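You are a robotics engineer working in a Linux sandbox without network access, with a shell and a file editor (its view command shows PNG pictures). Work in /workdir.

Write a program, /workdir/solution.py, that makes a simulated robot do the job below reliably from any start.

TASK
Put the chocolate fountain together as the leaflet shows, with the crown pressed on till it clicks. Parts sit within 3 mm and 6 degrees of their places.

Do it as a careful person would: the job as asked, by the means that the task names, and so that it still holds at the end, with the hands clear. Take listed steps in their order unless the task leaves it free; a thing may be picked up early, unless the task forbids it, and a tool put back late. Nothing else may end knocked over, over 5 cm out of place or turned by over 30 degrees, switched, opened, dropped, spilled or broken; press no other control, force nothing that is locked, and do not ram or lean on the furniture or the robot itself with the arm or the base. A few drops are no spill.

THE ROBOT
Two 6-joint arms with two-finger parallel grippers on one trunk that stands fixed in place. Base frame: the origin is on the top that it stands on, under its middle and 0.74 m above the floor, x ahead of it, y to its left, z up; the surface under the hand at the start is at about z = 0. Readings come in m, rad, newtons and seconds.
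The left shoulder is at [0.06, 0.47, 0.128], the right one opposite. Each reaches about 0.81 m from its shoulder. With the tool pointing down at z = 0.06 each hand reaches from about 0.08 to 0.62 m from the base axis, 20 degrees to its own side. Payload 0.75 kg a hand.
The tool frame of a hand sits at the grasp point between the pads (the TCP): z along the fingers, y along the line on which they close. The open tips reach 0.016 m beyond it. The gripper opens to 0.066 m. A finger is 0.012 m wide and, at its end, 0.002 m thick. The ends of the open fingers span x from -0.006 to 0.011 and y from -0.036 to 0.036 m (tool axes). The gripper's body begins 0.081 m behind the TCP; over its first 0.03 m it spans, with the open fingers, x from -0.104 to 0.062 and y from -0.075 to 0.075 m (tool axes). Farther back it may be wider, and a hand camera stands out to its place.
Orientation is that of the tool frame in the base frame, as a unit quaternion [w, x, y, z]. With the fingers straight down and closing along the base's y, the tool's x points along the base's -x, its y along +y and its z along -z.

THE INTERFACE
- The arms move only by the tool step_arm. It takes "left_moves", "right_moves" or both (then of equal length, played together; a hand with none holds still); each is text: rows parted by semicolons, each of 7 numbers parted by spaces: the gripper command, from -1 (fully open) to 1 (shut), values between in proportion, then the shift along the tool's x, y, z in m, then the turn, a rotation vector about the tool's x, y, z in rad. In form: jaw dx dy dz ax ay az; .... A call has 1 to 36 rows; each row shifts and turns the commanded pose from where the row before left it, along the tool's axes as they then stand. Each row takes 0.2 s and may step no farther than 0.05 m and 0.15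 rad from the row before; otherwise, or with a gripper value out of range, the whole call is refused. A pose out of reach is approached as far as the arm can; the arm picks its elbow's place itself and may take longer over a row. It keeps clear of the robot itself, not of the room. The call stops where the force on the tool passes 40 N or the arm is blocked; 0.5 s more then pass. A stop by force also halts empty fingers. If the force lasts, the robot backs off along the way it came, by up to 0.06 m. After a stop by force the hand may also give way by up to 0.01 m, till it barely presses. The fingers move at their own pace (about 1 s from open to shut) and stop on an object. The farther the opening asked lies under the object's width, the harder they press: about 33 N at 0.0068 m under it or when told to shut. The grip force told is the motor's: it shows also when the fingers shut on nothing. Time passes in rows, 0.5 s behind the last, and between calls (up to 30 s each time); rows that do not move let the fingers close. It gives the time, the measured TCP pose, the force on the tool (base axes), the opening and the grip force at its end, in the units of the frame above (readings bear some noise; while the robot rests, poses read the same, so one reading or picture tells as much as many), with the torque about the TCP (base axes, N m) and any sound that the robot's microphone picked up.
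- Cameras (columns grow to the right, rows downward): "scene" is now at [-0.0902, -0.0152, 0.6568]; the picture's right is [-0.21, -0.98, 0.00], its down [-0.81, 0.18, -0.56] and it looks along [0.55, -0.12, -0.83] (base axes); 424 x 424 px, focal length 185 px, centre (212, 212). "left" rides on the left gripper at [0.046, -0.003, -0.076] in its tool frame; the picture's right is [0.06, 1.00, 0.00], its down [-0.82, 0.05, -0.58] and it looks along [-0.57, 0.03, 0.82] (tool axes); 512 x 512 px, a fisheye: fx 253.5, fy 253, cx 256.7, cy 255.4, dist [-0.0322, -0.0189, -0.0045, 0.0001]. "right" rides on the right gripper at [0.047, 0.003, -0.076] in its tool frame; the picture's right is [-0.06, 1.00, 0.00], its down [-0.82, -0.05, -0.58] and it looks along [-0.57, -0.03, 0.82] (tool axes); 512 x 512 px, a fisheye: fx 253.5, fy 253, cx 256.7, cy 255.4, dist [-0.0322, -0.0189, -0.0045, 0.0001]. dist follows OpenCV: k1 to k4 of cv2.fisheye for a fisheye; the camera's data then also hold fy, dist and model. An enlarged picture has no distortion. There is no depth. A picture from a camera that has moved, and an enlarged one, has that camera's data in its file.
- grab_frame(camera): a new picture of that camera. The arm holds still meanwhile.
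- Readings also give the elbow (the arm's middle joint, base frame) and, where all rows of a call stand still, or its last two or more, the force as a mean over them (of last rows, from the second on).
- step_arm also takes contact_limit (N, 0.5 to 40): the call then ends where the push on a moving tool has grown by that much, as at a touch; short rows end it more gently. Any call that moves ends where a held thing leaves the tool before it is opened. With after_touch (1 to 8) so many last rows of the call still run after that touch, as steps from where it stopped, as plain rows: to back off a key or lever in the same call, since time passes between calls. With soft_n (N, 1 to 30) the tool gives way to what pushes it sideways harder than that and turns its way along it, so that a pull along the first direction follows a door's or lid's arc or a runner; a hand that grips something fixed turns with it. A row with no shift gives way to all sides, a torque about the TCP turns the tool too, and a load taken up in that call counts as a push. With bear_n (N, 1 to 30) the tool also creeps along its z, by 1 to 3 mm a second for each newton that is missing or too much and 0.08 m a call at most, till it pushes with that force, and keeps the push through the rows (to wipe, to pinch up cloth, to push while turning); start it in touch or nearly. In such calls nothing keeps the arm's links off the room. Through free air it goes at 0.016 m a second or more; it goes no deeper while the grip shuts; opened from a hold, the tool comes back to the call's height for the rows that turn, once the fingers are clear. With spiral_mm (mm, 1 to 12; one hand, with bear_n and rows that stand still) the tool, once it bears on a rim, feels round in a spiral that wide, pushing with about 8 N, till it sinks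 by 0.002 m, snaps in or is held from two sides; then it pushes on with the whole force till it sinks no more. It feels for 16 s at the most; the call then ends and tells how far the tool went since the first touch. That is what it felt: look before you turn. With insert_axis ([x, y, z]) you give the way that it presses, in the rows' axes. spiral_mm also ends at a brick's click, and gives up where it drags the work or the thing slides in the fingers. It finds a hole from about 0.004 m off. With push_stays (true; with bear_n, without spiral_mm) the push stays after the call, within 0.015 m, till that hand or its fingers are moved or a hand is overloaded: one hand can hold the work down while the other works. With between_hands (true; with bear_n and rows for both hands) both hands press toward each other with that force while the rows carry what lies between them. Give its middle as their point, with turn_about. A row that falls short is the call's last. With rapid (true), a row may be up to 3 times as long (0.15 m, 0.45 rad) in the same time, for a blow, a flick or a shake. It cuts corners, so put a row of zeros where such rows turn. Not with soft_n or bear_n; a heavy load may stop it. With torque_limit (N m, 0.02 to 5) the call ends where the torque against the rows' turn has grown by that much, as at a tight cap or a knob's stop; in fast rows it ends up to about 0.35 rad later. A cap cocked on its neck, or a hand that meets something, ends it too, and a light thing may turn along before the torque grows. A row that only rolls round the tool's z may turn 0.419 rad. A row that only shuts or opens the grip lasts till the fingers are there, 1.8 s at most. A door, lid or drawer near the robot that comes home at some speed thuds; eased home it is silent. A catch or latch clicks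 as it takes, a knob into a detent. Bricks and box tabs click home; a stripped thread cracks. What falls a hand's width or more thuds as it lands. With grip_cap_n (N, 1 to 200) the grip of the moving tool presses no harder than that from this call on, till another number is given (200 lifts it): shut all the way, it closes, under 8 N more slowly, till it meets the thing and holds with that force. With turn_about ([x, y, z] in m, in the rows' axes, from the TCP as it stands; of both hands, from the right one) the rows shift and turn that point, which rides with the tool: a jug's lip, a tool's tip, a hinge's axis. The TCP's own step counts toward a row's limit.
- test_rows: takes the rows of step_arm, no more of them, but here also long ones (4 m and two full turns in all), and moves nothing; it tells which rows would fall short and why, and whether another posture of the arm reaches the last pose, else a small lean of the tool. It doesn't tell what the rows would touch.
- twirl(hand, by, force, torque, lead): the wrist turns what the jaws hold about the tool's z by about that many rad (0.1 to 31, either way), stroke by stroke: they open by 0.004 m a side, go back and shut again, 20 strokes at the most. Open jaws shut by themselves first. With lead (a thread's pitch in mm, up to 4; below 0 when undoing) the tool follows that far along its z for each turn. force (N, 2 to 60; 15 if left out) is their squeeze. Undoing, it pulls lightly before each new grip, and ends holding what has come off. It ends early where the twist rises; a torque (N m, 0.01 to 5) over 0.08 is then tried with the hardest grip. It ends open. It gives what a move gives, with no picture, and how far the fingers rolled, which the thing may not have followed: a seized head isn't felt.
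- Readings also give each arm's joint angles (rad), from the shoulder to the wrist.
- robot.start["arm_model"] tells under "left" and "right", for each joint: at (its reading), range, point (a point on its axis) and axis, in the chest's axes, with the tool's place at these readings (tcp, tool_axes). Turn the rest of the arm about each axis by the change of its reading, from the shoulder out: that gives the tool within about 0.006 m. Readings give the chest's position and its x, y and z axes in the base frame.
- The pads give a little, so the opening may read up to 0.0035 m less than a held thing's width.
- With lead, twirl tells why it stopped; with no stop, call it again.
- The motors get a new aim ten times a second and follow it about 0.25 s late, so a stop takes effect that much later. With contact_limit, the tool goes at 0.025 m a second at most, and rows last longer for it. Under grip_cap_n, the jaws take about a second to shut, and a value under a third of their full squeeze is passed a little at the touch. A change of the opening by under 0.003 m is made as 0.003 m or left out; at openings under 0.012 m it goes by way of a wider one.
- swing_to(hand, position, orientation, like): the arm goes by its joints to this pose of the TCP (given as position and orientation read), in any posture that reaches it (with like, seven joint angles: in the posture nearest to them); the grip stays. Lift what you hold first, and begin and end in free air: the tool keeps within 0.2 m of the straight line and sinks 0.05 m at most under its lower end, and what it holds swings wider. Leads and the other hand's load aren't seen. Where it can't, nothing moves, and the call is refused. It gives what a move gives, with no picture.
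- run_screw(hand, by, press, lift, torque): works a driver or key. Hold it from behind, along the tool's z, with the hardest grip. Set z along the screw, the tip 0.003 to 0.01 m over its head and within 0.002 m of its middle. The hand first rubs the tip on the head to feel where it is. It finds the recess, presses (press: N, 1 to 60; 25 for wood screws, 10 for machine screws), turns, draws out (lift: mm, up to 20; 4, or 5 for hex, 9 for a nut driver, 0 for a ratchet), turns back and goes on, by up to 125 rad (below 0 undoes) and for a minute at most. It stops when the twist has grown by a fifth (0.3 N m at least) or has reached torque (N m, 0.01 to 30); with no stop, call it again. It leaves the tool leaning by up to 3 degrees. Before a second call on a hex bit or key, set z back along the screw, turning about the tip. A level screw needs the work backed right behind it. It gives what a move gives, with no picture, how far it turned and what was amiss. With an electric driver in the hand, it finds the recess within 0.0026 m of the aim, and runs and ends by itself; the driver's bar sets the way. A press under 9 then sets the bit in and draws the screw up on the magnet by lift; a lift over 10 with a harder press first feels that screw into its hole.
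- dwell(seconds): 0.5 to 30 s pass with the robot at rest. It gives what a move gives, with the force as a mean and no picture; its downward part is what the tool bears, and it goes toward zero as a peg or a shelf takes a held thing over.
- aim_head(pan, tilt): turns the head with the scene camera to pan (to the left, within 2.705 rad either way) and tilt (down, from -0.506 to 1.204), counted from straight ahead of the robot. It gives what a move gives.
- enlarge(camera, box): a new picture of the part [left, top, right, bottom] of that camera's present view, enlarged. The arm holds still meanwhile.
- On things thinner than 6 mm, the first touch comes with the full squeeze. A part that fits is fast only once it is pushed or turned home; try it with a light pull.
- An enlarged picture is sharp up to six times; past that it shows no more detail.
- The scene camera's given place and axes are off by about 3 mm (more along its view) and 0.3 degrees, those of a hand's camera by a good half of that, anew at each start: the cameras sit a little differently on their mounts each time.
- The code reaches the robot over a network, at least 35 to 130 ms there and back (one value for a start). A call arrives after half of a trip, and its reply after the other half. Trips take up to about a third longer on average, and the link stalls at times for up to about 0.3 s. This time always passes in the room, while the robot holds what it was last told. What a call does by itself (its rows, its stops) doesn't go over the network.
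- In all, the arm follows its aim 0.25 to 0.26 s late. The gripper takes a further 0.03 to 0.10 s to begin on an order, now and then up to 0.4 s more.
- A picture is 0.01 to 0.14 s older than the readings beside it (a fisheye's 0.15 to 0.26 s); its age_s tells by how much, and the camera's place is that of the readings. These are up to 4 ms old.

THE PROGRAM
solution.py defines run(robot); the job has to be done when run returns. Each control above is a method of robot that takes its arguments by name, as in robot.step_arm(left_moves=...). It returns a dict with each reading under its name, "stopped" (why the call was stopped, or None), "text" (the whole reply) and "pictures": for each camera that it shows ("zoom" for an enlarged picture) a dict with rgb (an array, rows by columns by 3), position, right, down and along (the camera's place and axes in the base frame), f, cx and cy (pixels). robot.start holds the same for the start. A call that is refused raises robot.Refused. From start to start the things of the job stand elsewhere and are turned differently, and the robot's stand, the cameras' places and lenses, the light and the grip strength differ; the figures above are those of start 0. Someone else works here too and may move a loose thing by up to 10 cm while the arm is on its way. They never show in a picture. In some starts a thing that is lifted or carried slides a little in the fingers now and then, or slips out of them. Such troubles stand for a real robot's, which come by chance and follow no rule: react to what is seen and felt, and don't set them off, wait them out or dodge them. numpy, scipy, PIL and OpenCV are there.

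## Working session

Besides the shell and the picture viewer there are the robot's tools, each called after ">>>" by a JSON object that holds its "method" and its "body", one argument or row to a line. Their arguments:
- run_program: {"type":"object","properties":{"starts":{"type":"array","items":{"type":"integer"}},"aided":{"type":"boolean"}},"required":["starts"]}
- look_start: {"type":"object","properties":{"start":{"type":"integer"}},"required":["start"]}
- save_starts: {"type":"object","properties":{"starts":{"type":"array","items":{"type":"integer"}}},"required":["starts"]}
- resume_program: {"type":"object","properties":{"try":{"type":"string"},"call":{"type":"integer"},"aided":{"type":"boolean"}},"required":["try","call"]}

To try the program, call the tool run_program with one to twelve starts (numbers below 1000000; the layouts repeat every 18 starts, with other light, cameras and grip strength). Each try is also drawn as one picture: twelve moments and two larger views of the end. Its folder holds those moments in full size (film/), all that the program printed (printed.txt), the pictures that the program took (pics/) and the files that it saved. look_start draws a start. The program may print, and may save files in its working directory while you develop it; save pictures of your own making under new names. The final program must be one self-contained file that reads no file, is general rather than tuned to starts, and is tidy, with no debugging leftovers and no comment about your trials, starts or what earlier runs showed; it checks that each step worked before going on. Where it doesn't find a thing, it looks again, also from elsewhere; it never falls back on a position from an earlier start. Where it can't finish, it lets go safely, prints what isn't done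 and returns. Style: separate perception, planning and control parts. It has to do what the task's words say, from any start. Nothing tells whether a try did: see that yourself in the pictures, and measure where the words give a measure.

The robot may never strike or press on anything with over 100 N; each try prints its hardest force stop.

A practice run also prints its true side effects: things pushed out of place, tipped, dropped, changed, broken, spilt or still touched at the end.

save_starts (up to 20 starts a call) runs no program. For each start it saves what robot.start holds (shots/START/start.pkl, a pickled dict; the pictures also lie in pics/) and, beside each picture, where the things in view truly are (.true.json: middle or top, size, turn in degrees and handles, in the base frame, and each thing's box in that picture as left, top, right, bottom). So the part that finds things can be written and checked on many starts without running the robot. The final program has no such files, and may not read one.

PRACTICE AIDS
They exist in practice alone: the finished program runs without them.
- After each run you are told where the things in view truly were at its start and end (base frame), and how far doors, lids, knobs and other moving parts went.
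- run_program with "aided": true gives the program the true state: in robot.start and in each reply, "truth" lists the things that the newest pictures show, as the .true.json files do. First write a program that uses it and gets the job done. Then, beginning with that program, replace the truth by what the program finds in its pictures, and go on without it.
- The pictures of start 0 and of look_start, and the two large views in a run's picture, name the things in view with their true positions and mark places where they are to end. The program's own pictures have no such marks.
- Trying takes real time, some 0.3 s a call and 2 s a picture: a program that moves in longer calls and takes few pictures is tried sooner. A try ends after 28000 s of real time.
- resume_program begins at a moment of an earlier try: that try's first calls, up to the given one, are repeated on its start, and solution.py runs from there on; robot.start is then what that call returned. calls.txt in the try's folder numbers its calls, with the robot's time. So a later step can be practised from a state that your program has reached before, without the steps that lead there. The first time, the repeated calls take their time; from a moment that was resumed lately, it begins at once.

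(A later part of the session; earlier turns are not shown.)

```bash
cd /workdir; ls; wc -l src/*; cat build.sh; cat src/k_job.py
```

```text
build.sh
dev
mont.py
pics
runs
shots
solution.py
src
src_012
src_013
start0
tab.py
   129 src/a_math.py
   242 src/b_shapes.py
   104 src/c_picture.py
   168 src/d_match.py
    83 src/e_arm.py
    66 src/f_parts.py
   246 src/g_belief.py
   276 src/h_eyes.py
   182 src/i_servo.py
   304 src/j_plan.py
   530 src/k_job.py
  2330 total
#!/bin/sh
# build.sh [extra dev files...]
cd /workdir && cat src/[a-z]_*.py "$@" > solution.py && python -c "import ast;ast.parse(open('solution.py').read())" && wc -l solution.py
# ======================================================================================
# Control: keeping track of the things on the table
# ======================================================================================

class Workshop:
    """What all steps share: the arms, the eyes, the planner, the parts fitted so far (`stack`), the
    things whose place is in doubt (`lost`) and the parts that have been picked up (`handled`)."""

    THINGS = ("base", "basin", "leaflet", "large tier", "middle tier", "small tier", "block", "auger", "tower",
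              "crown", "guide")
    LOOKOUTS = ((0.3, 0.2), (0.3, -0.2), (0.52, 0.2), (0.52, -0.2), (0.32, 0.5), (0.32, -0.5), (0.1, 0.2),
                (0.1, -0.2))

    def __init__(self, robot):
        self.world = World(robot.start)
        self.belief, self.link = self.world.belief, Link(robot, self.world)
        self.eyes, self.planner = Eyes(self.link), Planner(self.world)
        self.finder = Finder(self.eyes)
        self.arms = {hand: Arm(self.link, hand) for hand in HANDS}
        self.stack, self.lost, self.handled = ["base"], set(self.THINGS), set()

    def travel(self, hand, goal):
        self.arms[hand].anchor()
        route = None if goal is None else self.planner.route(hand, goal)
        if route is None:
            raise Setback(f"there is no clear way for the {hand} arm")
        self.arms[hand].follow(route)

    def park(self, *hands):
        for hand in hands:
            rest = self.planner.rest(hand)
            if np.abs(self.arms[hand].q - rest).max() > 5 * DEG:
                self.travel(hand, rest)

    def survey(self):
        """Folds the arms out of view and looks for everything."""
        for hand, arm in self.arms.items():
            arm.anchor()
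            raised = self.world.solve(hand, shifted(self.world.tool(hand), 0.04 * UP))
            with contextlib.suppress(Setback):
                arm.follow([q for q in (raised, self.planner.rest(hand, arm.q[0]), self.planner.rest(hand))
                            if q is not None])
        self.eyes.aim_head(0.0, 1.05)
        picture = self.finder.overview("scene", Finder.TABLE)
        for name in self.THINGS:
            self.search("scene", name, Finder.TABLE, picture)

    def landmark(self, name):
        """What shows best where a thing is: the basin hides the base once it is on."""
        return "basin" if name == "base" and "basin" in self.stack else name

    def search(self, camera, name, region, picture=None):
        """Looks for a thing in a region, in all the ways in which it may have come to rest."""
        finder, mark, seat = self.finder, self.landmark(name), SEATS.get(name)
        picture = picture or finder.overview(camera, region)
        if mark != name:
            rest = shifted(self.world.pose(mark), -self.world.pose(mark)[:3, 3] * (1, 1, 0))
            found = finder.on_table(picture, camera, mark, [rest], region, name)
        elif name in self.handled:
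            heights = [seat.rise + height for height, _ in ((0, 0), *seat.gates)]
            found = (finder.on_thing(camera, name, seat.on, heights)
                     or name == "auger" and finder.on_thing(camera, name, PEG.on, [PEG.rise])
                     or finder.on_table(picture, camera, name, standing(name) + fallen(name), region))
        else:
            found = (name == "auger" and finder.on_thing(camera, name, PEG.on, [PEG.rise])
                     or finder.on_table(picture, camera, name, standing(name), region))
        if found:
            self.lost.discard(name)
        return found

    def locate(self, name):
        """Looks for a thing where it last was and then all over the table, with the head's camera
        and then with the hands'."""
        self.park(*HANDS)
        last = [self.world.pose(name)[:3, 3] * (1, 1, 0)] if name in self.belief.frames else []
        if any(self.search("scene", name, region)
               for region in [self.finder.region(point, 0.2) for point in last] + [Finder.TABLE]):
            return True
        views = [(hand, point) for point in last for hand in HANDS]
        for hand, point in views + [(HANDS[y < 0], np.array([x, y, 0])) for x, y in self.LOOKOUTS]:
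            if self.world.load(hand):
                continue
            with contextlib.suppress(Setback):
                self.park(other_hand(hand))
                self.arms[hand].set_jaw(WIDE_OPEN)
                self.travel(hand, self.planner.viewpoint(hand, point))
                if self.search(hand, name, self.finder.region(point, 0.2)):
                    return True
        return False

    def take_stock(self, names=THINGS):
        """Checks that things are still in their places, as far as the head sees them."""
        for name in names:
            mark = self.landmark(name)
            if (name in self.world.things and name not in self.stack[1:] and self.eyes.in_view("scene", mark)
                    and mark not in self.eyes.look("scene", [mark], self.world.pile(mark))):
                self.lost.add(name)

    def allow_for_play(self):
        """Allows for the little that the fitted parts may have shifted since the last look."""
        self.world.loosen("base", 0.08)
        for part in self.stack[1:]:
            seat, T = SEATS[part], self.belief.frames[part].T
            spread = scatter([seat.play, seat.play, 0.4], [seat.rock, seat.rock, 2 * (part == "auger")])
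            self.belief.fade(part, 0.88, spread, pose(UP * seat.rise * MM, about_z(heading(T))))

    def offset(self, part):
        """How far a part is from its seat: to the side, in height and by its lean."""
        T = self.world.pose(part, SEATS[part].on)
        return np.hypot(*T[:2, 3]), T[2, 3] - SEATS[part].rise * MM, lean(T)

    def is_seated(self, part):
        aside, height, tilt = self.offset(part)
        return aside < 3 * MM and abs(height) < 2.2 * MM and tilt < 4 * DEG

    def inspect(self, part):
        """Whether a part is seen in its seat, by the head or else by a hand from close by."""
        for camera in ("scene", *HANDS):
            with contextlib.suppress(Setback):
                self.park(*(hand for hand in HANDS if hand != camera))
                if camera in HANDS:
                    self.arms[camera].set_jaw(WIDE_OPEN)
                    middle = apply(self.world.pose(part), SHAPES[part].middle)
                    self.travel(camera, self.planner.viewpoint(camera, middle, across=0))
                self.allow_for_play()
                if part in self.eyes.look(camera, [part], self.world.pile(part)) and self.is_seated(part):
                    return True
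        return False

    def is_threaded(self, part):
        """Whether a part is on its way into its seat."""
        aside, height, tilt = self.offset(part)
        return aside < 0.015 and -0.01 < height < SEATS[part].clear * MM - 0.015 and tilt < 30 * DEG


# ======================================================================================
# Control: fetching a part and fitting it
# ======================================================================================

class Reach:
    """One attempt to get a hand's fingertips to their place on a part."""

    def __init__(self, shop, part, grasp):
        self.shop, self.part, self.grasp = shop, part, grasp
        self.world, self.eyes, self.planner = shop.world, shop.eyes, shop.planner
        self.hand, self.arm = grasp.hand, shop.arms[grasp.hand]

    def place(self):
        return self.world.pose(self.part) @ self.grasp.tool

    def sight(self, touched):
        """Looks at the part with the hand's camera, and checks that only the things to be touched
        are near the fingertips' place."""
        if self.part not in self.eyes.look(self.hand, [self.part], self.world.pile(self.part)):
            self.shop.lost.add(self.part)
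            raise Setback(f"the {self.part} is not where it was")
        if self.planner.fetch_cost(self.part, self.grasp, self.planner.obstacles(self.hand, touched)) == np.inf:
            raise Setback(f"the {self.part} cannot be reached from this side")

    def approach(self, touched, short=0.0):
        """Brings the open fingers up to the part, or so far short of it, looking at it on the way."""
        self.shop.park(other_hand(self.hand))
        self.arm.set_jaw(self.grasp.opening)
        self.shop.travel(self.hand, self.world.solve(self.hand, self.planner.lookout(self.part, self.grasp)))
        self.shop.take_stock(name for name in ("base", "auger", "tower") if name != self.part)
        if self.shop.lost:
            raise Setback("something has been moved")
        for back, across in ((Planner.APPROACH, 6), (0.035, 2), (short, 1.2), (short, 1)):
            self.sight(touched)
            self.arm.settle(backed(self.place(), back), margins(across, max(across, 1.2), 0.6 + 0.4 * across, 3))

    def abandon(self):
        """After a setback: takes the hand away from the part."""
        T = self.world.tool(self.hand)
        if self.part in self.world.things and np.linalg.norm(T[:3, 3] - self.place()[:3, 3]) < 0.05:
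            self.arm.relax()
            self.arm.step(backed(T, 0.06))


class Pressing(Reach):
    """One attempt to press a seated part straight down, harder and harder, till it clicks."""

    def run(self):
        self.approach(self.world.pile(self.part), short=5 * MM)
        self.arm.step(backed(self.place(), -MM), touching=True)
        q = self.arm.q
        point = apply(self.arm.kinematics.tool(q), inv(self.grasp.tool)[:3, 3] + self.grasp.tips * MM
                      * self.grasp.tool[2, :3])
        for force in range(5, 61, 5):
            self.arm.push(q, -force * UP, point)
            if self.shop.link.clicks:
                break
        self.abandon()
        self.shop.allow_for_play()
        self.eyes.look(self.hand, [self.part], self.world.pile(self.part))


class Handling(Reach):
    """One attempt to fetch a part with a hand and to seat it."""

    HOVER, FEEL, STROKE = 3.5 * MM, 4 * MM, 9 * MM
    RETRIES = ((0, 0, 0), (0, 0, 0), (0.5, 0, 3), (-0.5, 0, -3), (0, 0.5, 6), (0, -0.5, -6))

    def __init__(self, shop, part, grasp):
        super().__init__(shop, part, grasp)
        self.tool, self.cameras = self.hand + " tool", ["scene"]
        self.seat, self.yaw, self.bias = SEATS[part], 0.0, pose()

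    def run(self):
        self.fetch()
        if self.shop.is_threaded(self.part):
            self.yaw = heading(self.world.pose(self.part, self.seat.on))
            if self.part == "auger":
                self.yaw -= wrap(self.yaw, 90 * DEG)
        else:
            self.lift()
            self.bring()
        self.watch()
        self.insert()
        self.let_go()

    # ---- picking up ----

    def fetch(self):
        self.approach([self.part])
        self.shop.handled.add(self.part)
        self.arm.set_jaw(0)
        if abs(self.world.gaps[self.hand] / MM - self.grasp.width + 1.2) > 4:
            raise Setback(f"the fingers have not got the {self.part}")
        self.take_hold()

    def take_hold(self):
        """From now on the part moves with the tool, midway between the fingers."""
        self.world.loosen(self.part, 0.7)
        self.world.belief.attach(self.part, self.tool)
        self.world.loosen(self.part, 1)
        G, point = self.world.pose(self.part, self.tool), UP * (self.grasp.tips + 8) * MM
        h = np.r_[G[1, :3], np.cross(point, G[1, :3])] / (0.4 * MM)
        self.world.belief.absorb(self.part, self.tool, G, np.outer(h, h), -h * apply(G, point)[1] / (0.4 * MM))

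    def check_hold(self, slide, others=()):
        """Looks at how the part lies in the fingers, as it may have slid by about so many mm, and at
        the other things; returns what it has seen."""
        if self.world.gaps[self.hand] < 3 * MM:
            self.world.forget(self.part)
            raise Setback(f"the {self.part} has slipped out")
        self.world.loosen(self.part, slide)
        frame = cylinder(self.world.pose(self.part), min(ENVELOPES[self.part].reach / MM, 40), -15, 45)
        seen = self.eyes.look(self.hand, [self.part, *others[:1]], others, frame)
        if self.part not in seen and not self.shop.finder.in_hand(self.hand, self.part):
            raise Setback(f"the {self.part} is not seen in the hand")
        return seen

    def lift(self):
        self.shop.link.clicks = 0
        self.arm.step(shifted(self.world.tool(self.hand), Planner.LIFT * UP))
        self.check_hold(2)

    # ---- taking it there ----

    def goal(self, height):
        """The tool's pose that holds the part upright so far (m) above its seat."""
        return self.planner.seated(self.seat, height, self.yaw) @ self.bias @ self.world.pose(self.tool, self.part)

    def mouth(self):
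        """The mouth of the part's bore, in the tool's frame."""
        return apply(self.world.pose(self.part, self.tool), UP * self.seat.mouth * MM)

    def height(self):
        """How far the part is above its seat."""
        return self.world.pose(self.part, self.seat.on)[2, 3] - self.seat.rise * MM

    def carry(self, seat):
        yaw = seat and self.planner.yaw(self.hand, seat)
        if yaw is None:
            raise Setback(f"the {self.part} cannot be set down as it is held")
        self.seat, self.yaw, self.bias = seat, yaw, pose()
        self.shop.travel(self.hand, self.world.solve(self.hand, self.goal(seat.clear * MM)))
        self.check_hold(3)

    def bring(self):
        """Carries the part over the fountain, which is looked for again if it is not there."""
        for _ in range(3):
            self.carry(self.seat)
            if self.observe():
                return
            if not self.shop.locate("base"):
                break
        raise Setback("the fountain is not where it was")

    def watch(self):
        """Takes the other hand's camera to where it sees the part go in from the side."""
        other, T = other_hand(self.hand), self.goal(0)
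        postures = [self.world.solve(self.hand, B) for B in (T, backed(T, Planner.APPROACH))]
        avoid = [piece for q in postures if q is not None for piece in self.world.arm(self.hand, q)]
        target = self.planner.seated(self.seat, (self.seat.gates[-1][0] + self.seat.mouth + 4) * MM)[:3, 3]
        viewpoint = self.planner.viewpoint(other, target, avoid, np.arctan2(T[1, 2], T[0, 2]))
        with contextlib.suppress(Setback):
            self.shop.arms[other].set_jaw(WIDE_OPEN)
            self.shop.travel(other, viewpoint)
            self.cameras = ["scene", other]
            if self.part == "auger" and self.seat.on == "base" and not self.shop.is_threaded(self.part):
                self.eyes.find_turn(other, "base", SHAFT, 90 * DEG)

    # ---- putting it in ----

    def observe(self):
        """Looks at the part and at what it is to go on, with all cameras; tells whether that is there."""
        self.shop.allow_for_play()
        below = list(dict.fromkeys([self.seat.on] + self.world.pile(self.seat.on)))
        seen = self.check_hold(0.5, below)
        radius = np.abs(ENVELOPES[self.part].corners[:, 0]).max() / MM
        frame = cylinder(self.world.pose(self.part), np.clip(radius, 25, 60), -45, 45)
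        for camera in self.cameras:
            for name, support in self.eyes.look(camera, below[:1], below + [self.part], frame).items():
                seen[name] = max(support, seen.get(name, 0))
        return max(seen.get(name, 0) for name in below) > Eyes.FAIR_SUPPORT

    def tolerance(self, across):
        slender = self.part in ("tower", "auger")
        return margins(across, 2.0, 0.6 if slender else 1.0, 1.2 if self.part == "auger" else 8)

    def move(self, height, across, touching=False):
        self.arm.step(self.goal(height), self.tolerance(across), self.mouth(), 0.005, touching)

    def line_up(self, height, across):
        """Brings the part over its seat, at that height, by what the cameras show."""
        tolerance = self.tolerance(max(across, 1))
        for _ in range(5):
            if not self.observe() and not self.observe():
                raise Setback(f"the {self.seat.on} is not where it was")
            near = within(self.arm.error(self.goal(height), self.mouth()), 3 * tolerance)
            self.arm.settle(self.goal(height), tolerance, self.mouth(), tries=3)
            if near:
                return

    def descend(self, height, across, touching):
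        """Lowers the part in short strokes, aiming anew where it sticks; tells whether it got there."""
        stuck = 0
        while self.height() > max(height + 2 * MM, 0.7 * MM) and stuck < 3:
            before = self.height()
            strokes = np.ceil((before - height) / (self.FEEL if stuck else self.STROKE))
            self.move(before - (before - height) / strokes, across, touching)
            stuck = stuck + 1 if self.height() > before - MM else 0
        return stuck < 3

    def feel_through(self, contact, across):
        """Tries to get the part past the height at which it could catch. Where it does catch, it
        bears lightly while it is aimed anew."""
        for _ in range(4):
            self.move(contact - self.FEEL, across, touching=True)
            if self.height() < contact - 2 * MM:
                self.check_hold(0.7)
                return self.height() < contact - 1.5 * MM
        return False

    def insert(self):
        touching = False
        if self.height() > self.seat.clear * MM - 0.015:
            self.line_up(self.seat.clear * MM, 2.5)
        for contact, across in ((contact * MM, across) for contact, across in self.seat.gates):
            if self.height() > contact - 3 * MM:
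                self.descend(contact + self.HOVER, max(across, 1), touching)
                for x, y, turn in self.RETRIES:
                    self.bias = pose((x * MM, y * MM, 0), about_z(turn * DEG))
                    self.line_up(contact + self.HOVER, across)
                    if self.feel_through(contact, across):
                        break
                    self.eyes.shake(self.hand, 4)
                else:
                    raise Setback(f"the {self.part} catches")
            touching = across < 1
        self.bias[:3, 3] = 0
        for _ in range(3):
            self.descend(-2.5 * MM, 0.7, touching=True)
            self.eyes.shake(self.hand, 4)
            self.observe()
            if self.height() < 1.6 * MM:
                return
            self.line_up(self.height() + self.HOVER, 0.7)
        raise Setback(f"the {self.part} does not go down")

    # ---- letting go ----

    def release(self, carrier):
        """Opens the fingers and draws the hand back."""
        self.arm.relax()
        self.arm.set_jaw(min((self.grasp.width + 12) * MM, WIDE_OPEN))
        if self.world.load(self.hand):
            self.world.belief.attach(self.part, carrier)
            self.world.loosen(self.part, 2)
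        self.arm.step(backed(self.world.tool(self.hand), Planner.APPROACH))

    def let_go(self):
        self.release(self.seat.on)
        self.shop.allow_for_play()
        seen = [name for camera in [self.hand] + self.cameras
                for name in self.eyes.look(camera, [self.part], self.world.pile(self.part))]
        if self.part not in seen:
            self.shop.lost.add(self.part)
            raise Setback(f"the {self.part} is not seen in its seat")

    def set_aside(self):
        """Takes the held part off the fountain and over a free place, or back onto its peg."""
        self.arm.relax()
        if self.shop.is_threaded(self.part):
            top = self.seat.clear * MM
            for height in np.linspace(self.height(), top, int((top - self.height()) / 0.015) + 2)[1:]:
                self.move(height, 1, touching=True)
        self.shop.park(other_hand(self.hand))
        self.cameras = ["scene"]
        self.carry(self.planner.spare_seat(self.hand))
        if self.seat.gates:
            self.watch()
            self.insert()

    def sink(self):
        """Lowers the held part straight down till it rests."""
        T = self.world.tool(self.hand)
        drop = apply(self.world.pose(self.part), ENVELOPES[self.part].corners)[:, 2].min() + 3 * MM
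        for depth in np.linspace(0, drop, int(drop / 0.008) + 2)[1:]:
            self.arm.step(shifted(T, -depth * UP), touching=True)
            if self.world.tool(self.hand)[2, 3] > T[2, 3] - depth + 5 * MM:
                break

    def abandon(self):
        """After a setback: sets a held part down safely, and takes the hand away."""
        for action in (self.set_aside, self.sink):
            if self.world.load(self.hand):
                with contextlib.suppress(Setback):
                    action()
        if self.arm.jaw == 1:
            self.shop.lost.add(self.part)
            self.release(None)
        else:
            super().abandon()


# ======================================================================================
# Control: the job
# ======================================================================================

class Job:
    """Works through the leaflet, trying a step again after a setback."""

    ATTEMPTS = 7

    def __init__(self, robot):
        self.shop = Workshop(robot)
        self.attempts = {step.part: 0 for step in STEPS}
        self.failed = {step.part: [] for step in STEPS}

    def is_placed(self, part):
        shop = self.shop
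        return (part in shop.world.things and part not in shop.lost and shop.world.parent(part) == SEATS[part].on
                and shop.is_threaded(part) and (shop.is_seated(part) or shop.inspect(part)))

    def prepare(self, step):
        """Makes sure of where the things are; the fountain and the step's part have to be found."""
        shop = self.shop
        shop.take_stock()
        needed = ("base", step.part)
        for name in shop.THINGS:
            if name in shop.lost or name in needed and name not in shop.world.things:
                if not shop.locate(name) and name in needed:
                    shop.handled.update(needed[1:])
                    raise Setback(f"the {name} is not found")
                shop.lost.discard(name)
        if step.part == "auger":
            shop.eyes.find_turn("scene", "base", SHAFT, 90 * DEG)

    def try_out(self, action, part, grasp):
        """Carries out a reach; if that fails, its hand and its pose are noted so as to try others."""
        shop = self.shop
        if grasp is None:
            raise Setback(f"neither hand can get at the {part}")
        reach = action(shop, part, grasp)
        T = reach.place()
        try:
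            reach.run()
        except Setback:
            if part not in shop.lost and part in shop.world.things:
                self.failed[part].append((grasp.hand, T))
            reach.abandon()
            raise

    def attempt(self, step):
        shop, part = self.shop, step.part
        self.prepare(step)
        if not self.is_placed(part):
            self.try_out(Handling, part, shop.planner.grasp(step, self.failed[part], shop.is_threaded(part)))
            if not self.is_placed(part):
                raise Setback(f"the {part} is not home")
        if step.clicks and not shop.link.clicks:
            self.try_out(Pressing, part, shop.planner.stance(part, self.failed[part]))
            if not shop.link.clicks:
                raise Setback(f"the {part} has not clicked")
        shop.stack.append(part)

    def review(self):
        """Takes back the last steps if their parts have come out of place, and folds the arms away."""
        shop = self.shop
        shop.park(*HANDS)
        shop.take_stock(["base"])
        while len(shop.stack) > 1 and "base" not in shop.lost and not shop.inspect(shop.stack[-1]):
            shop.lost.add(shop.stack.pop())
        shop.park(*HANDS)

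    def run(self):
        shop, trouble = self.shop, None
        shop.survey()
        while len(shop.stack) <= len(STEPS):
            step = STEPS[len(shop.stack) - 1]
            self.attempts[step.part] += 1
            if self.attempts[step.part] > self.ATTEMPTS:
                break
            try:
                self.attempt(step)
                if step is STEPS[-1]:
                    self.review()
            except (Setback, np.linalg.LinAlgError) as setback:
                trouble = setback
                with contextlib.suppress(Setback):
                    self.review()
        missing = [step.part for step in STEPS if step.part not in shop.stack]
        print(f"Not fitted: {', '.join(missing)} ({trouble})." if missing else "The fountain is put together.")


def run(robot):
    Job(robot).run()
```

```bash
cd /workdir; cat dev/trace.py
```

```text
# ---- development only ----
import pickle, json, os, traceback, time as _time
RESUME=None
class Trace:
    lines=[]; calls=0; log=[]; pic=None; t0=_time.time(); truth={}; fits=[]; jolted=False; job=None
    @classmethod
    def say(c,*a):
        c.lines.append(f'[{c.calls}] '+' '.join(str(x) for x in a))
    @classmethod
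    def flush(c):
        c.save_pic();open('trace.txt','w').write('\n'.join(c.lines)+'\n'); pickle.dump(c.log,open('log.pkl','wb'));pickle.dump(c.fits,open('fits.pkl','wb'))
    @classmethod
    def save_pic(c):
        if c.pic is not None: cv2.imwrite('o_%04d_%s.jpg'%(c.pic[0],c.pic[1]),c.pic[3][...,::-1],[1,75]);c.pic=None
np.set_printoptions(precision=2,suppress=True,linewidth=200)
def _wrap(cls,name):
    def deco(f):
        old=getattr(cls,name);setattr(cls,name,lambda self,*a,**k:f(old,self,*a,**k))
    return deco
def _u(e): return np.r_[e[:3]/MM,e[3:]/DEG]
_TN={'base':'fountain base','guide':'auger guide','block':'drying peg'}
_old_init=Setback.__init__
def _init(self,*a): Trace.say('SETBACK',*a);_old_init(self,*a)
Setback.__init__=_init
@_wrap(Link,'call')
def _(old,self,control,**kw):
    r=old(self,control,**kw);Trace.calls+=1
    Trace.log.append(dict(n=Trace.calls,call=control,kw=kw,reply={k:v for k,v in r.items() if k!='pictures'},cams={c:{k:v for k,v in p.items() if k!='rgb'} for c,p in r['pictures'].items()}))
    for t in r.get('truth',[]):
        o=Trace.truth.get(t['name']);n={v:k for k,v in _TN.items()}.get(t['name'],t['name']);w=self.world
        if o and np.linalg.norm(np.subtract(o['centre'],t['centre']))>0.004 and not (n in w.things and w.parent(n) in ('left tool','right tool')): Trace.say('TRUTH',n,o['centre'],'->',t['centre'],'tilt',t.get('tilt'))
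        Trace.truth[t['name']]=t
    for l in r['text'].split('\n'):
        if any(w in l.lower() for w in ('click','thud','sound','crack','heard')): Trace.say('SOUND',l)
    if Trace.calls%100==0: Trace.flush()
    return r
@_wrap(Eyes,'jolt')
def _(old,self,*a): Trace.jolted=True;return old(self,*a)
@_wrap(Eyes,'fit')
def _(old,self,picture,camera,name):
    M0=self.world.pose(name,camera);f=old(self,picture,camera,name)
    if picture.size[0]<600 and picture.size[1]<600:
        k=640/picture.size[0]
        if Trace.pic is None or Trace.pic[2] is not picture:
            Trace.save_pic()
            Trace.pic=(Trace.calls,camera,picture,cv2.resize((255*(picture.rgb/255.)**.7).astype(np.uint8),None,fx=k,fy=k,interpolation=cv2.INTER_CUBIC))
            cv2.putText(Trace.pic[3],'%d %s'%(Trace.calls,camera),(5,20),0,.7,(255,255,0),2)
        o=f.outline if f else Outline(picture,SHAPES[name],M0,self.world.hidden(camera,name))
        if len(o) and (not Trace.jolted or f and f.support>.45):
            for u,w in zip(o.pixels,o.snap(o.grain)[1]): cv2.circle(Trace.pic[3],tuple(np.rint(((u+.5)*k-.5)*8).astype(int)),9,(((0,255,0) if not Trace.jolted else (255,255,0)) if w>.2 else (255,0,0)) if f else (0,128,255),-1,cv2.LINE_AA,3)
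        if f: Trace.fits.append(dict(n=Trace.calls,camera=camera,name=name,M=f.M,support=f.support,jolt=Trace.jolted,held=self.world.parent(name),others={n:self.world.pose(n,camera) for n in self.world.things},tools={h:(self.world.pose(h+' tool',camera),self.world.gaps[h]) for h in HANDS}))
    Trace.say('      fit',camera,name,'LEAP' if Trace.jolted else '','none' if not f else 'sup %.2f len %.0f share %.2f surprise %.1f scale %.1f'%(f.support,f.length,f.outline.share,f.surprise,f.outline.scale/1e3),'' if not f else _u(f.twist))
    Trace.jolted=False
    return f
@_wrap(Arm,'follow')
def _(old,self,w,*a,**k):
    q0=self.q;r=old(self,w,*a,**k);T=self.kinematics.tool(w[-1]);A=self.kinematics.tool(self.q)
    Trace.say('    move',self.hand,len(w),'dq',(w[-1]-q0)/DEG,'miss',(self.q-w[-1])/DEG,(A[:3,3]-T[:3,3])/MM,'F',self.link.reply.get(self.hand+'_ft_force'));return r
@_wrap(Arm,'push')
def _(old,self,q,force,point):
    try: return old(self,q,force,point)
    finally:
        T=self.kinematics.tool(q);A=self.kinematics.tool(self.q);r=self.link.reply
        Trace.say('  PUSH',force[2],'dq',(self.q-q)/DEG,'d',(apply(A@inv(T),point)-point)/MM,'F',r.get(self.hand+'_mean force') or r.get(self.hand+'_ft_force'),'T',r.get(self.hand+'_torque'),'gap',self.world.gaps[self.hand])
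@_wrap(Arm,'set_jaw')
def _(old,self,g):
    old(self,g);Trace.say('    jaw',self.hand,g,self.world.gaps[self.hand],self.link.reply.get(self.hand+'_grip_force'))
def _off(self): return _u(-self.arm.error(self.goal(0),self.mouth()))
@_wrap(Handling,'observe')
def _(old,self):
    r=old(self);S=self.world.belief.spread(self.part,self.seat.on)
    Trace.say('  OBS',self.part,r,'off',_off(self),'sd',_u(np.sqrt(S.diagonal()))[:5],'on lean %.1f'%(lean(self.world.pose(self.seat.on))/DEG));return r
@_wrap(Handling,'move')
def _(old,self,h,*a,**k):
    old(self,h,*a,**k);Trace.say('   stroke %.1f'%(h/MM),_off(self))
@_wrap(Handling,'feel_through')
def _(old,self,c,a):
    r=old(self,c,a);Trace.say('  GATE',self.part,'%.1f'%(c/MM),r);return r
@_wrap(Handling,'check_hold')
def _(old,self,*a):
    r=old(self,*a);G=self.world.pose(self.part,self.tool);N=inv(self.grasp.tool);p=UP*(self.grasp.tips+8)*MM
    Trace.say('    hold',(apply(G,p)-apply(N,p))/MM,swing(N[:3,2],G[:3,2])/DEG,'gap',self.world.gaps[self.hand]);return r
for _n in ('fetch','lift','carry','watch','insert','press','let_go','abandon','set_aside','sink'):
    def _mk(n):
        @_wrap(Handling,n)
        def _(old,self,*a):
            g=self.grasp;Trace.say('==',n,self.part,'%s tips %g tilt %.0f bearing %.0f'%(g.hand,g.tips,g.tilt/DEG,g.bearing/DEG) if n=='fetch' else '','t %.0f'%(_time.time()-Trace.t0))
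            if n=='press': pickle.dump(dict(_dump(Trace.job),handling=(vars(g),self.cameras,self.yaw)),open('state_%04d_press.pkl'%Trace.calls,'wb'))
            try: return old(self,*a)
            finally:
                if n=='let_go':
                    T=self.world.pose(self.part,self.seat.on);t=Trace.truth.get(_TN.get(self.part,self.part),{})
                    Trace.say('RESULT',self.part,(T[:3,3]-UP*self.seat.rise*MM)/MM,'lean %.1f'%(lean(T)/DEG),t.get('foot_top_z'),t.get('centre'),t.get('tilt'))
    _mk(_n)
@_wrap(Workshop,'search')
def _(old,self,camera,name,region,*a):
    t=_time.process_time();r=old(self,camera,name,region,*a);T=self.world.pose(name) if r else None
    Trace.say('SEARCH' if not a else '  search',camera,name,region.ravel(),r,'' if not r else '%s lean %.0f on %s'%(T[:3,3]/MM,lean(T)/DEG,self.world.parent(name)),'cpu %.0f'%(_time.process_time()-t));return r
@_wrap(Eyes,'find_turn')
def _(old,self,camera,name,*a):
    h=heading(self.world.pose(name));old(self,camera,name,*a);Trace.say('  turn',camera,name,'%.1f -> %.1f'%(h/DEG,heading(self.world.pose(name))/DEG),Trace.truth.get(_TN.get(name,name),{}).get('yaw'))
@_wrap(Job,'attempt')
def _(old,self,step):
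    Trace.job=self;pickle.dump(_dump(self),open('state_%04d.pkl'%Trace.calls,'wb'));return old(self,step)
def _dump(job):
    s=job.shop;b=s.belief;w=s.world
    return dict(calls=Trace.calls,P=b.P,slots=b.slots,frames={k:(f.parent,f.T,getattr(f,'q',None),getattr(f,'offsets',None)) for k,f in b.frames.items()},world={k:getattr(w,k) for k in ('things','gaps','angles','mounts')},
        lenses={k:(l.size,l.stated,l.focal,l.centre,l.dist) for k,l in w.lenses.items()},kin={h:vars(k) for h,k in w.kinematics.items()},shop={k:getattr(s,k) for k in ('stack','lost','handled')},clicks=s.link.clicks,
        arms={h:{k:getattr(a,k) for k in ('command','adrift','jaw','gains','doubt')} for h,a in s.arms.items()},job=dict(attempts=job.attempts,failed=job.failed))
def _load(robot,d):
    class R: pass
    fake=R();fake.start=pickle.load(open('/workdir/shots/0/start.pkl','rb'));job=Job(fake);s=job.shop;s.link.robot=robot;s.link.reply=getattr(robot,'start',None);b=s.belief;w=s.world
    for h,v in d['kin'].items(): vars(w.kinematics[h]).update(v)
    b.P,b.slots=d['P'],d['slots']
    for k,(p,T,q,o) in d['frames'].items():
        if q is None: b.frames[k]=Frame(p,T)
        else: b.frames[k].q,b.frames[k].offsets=q,o
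    vars(w).update(d['world']);vars(s).update(d['shop']);vars(job).update(d['job']);s.link.clicks=d['clicks']
    for k,v in d['lenses'].items(): l=w.lenses[k];l.size,l.stated,l.focal,l.centre,l.dist=v
    for h,v in d['arms'].items(): vars(s.arms[h]).update(v)
    Trace.calls=d['calls'];Trace.job=job;s.survey=lambda:None;return job
def _main(robot):
    if RESUME:
        job=_load(robot,pickle.load(open(RESUME,'rb')));job.attempts={k:0 for k in job.attempts};job.run()
    else: Job(robot).run()
def run(robot):
    try: _main(robot)
    except Exception: Trace.say('EXC',traceback.format_exc()[-900:])
    finally:
        Trace.say('END t %.0f cpu %.0f'%(_time.time()-Trace.t0,_time.process_time()));Trace.flush()
        print('\n'.join((l[:110] if 'EXC' not in l else l[-300:]) for l in Trace.lines if any(k in l for k in('EXC','END','SOUND','SETBACK')))[-700:])
```

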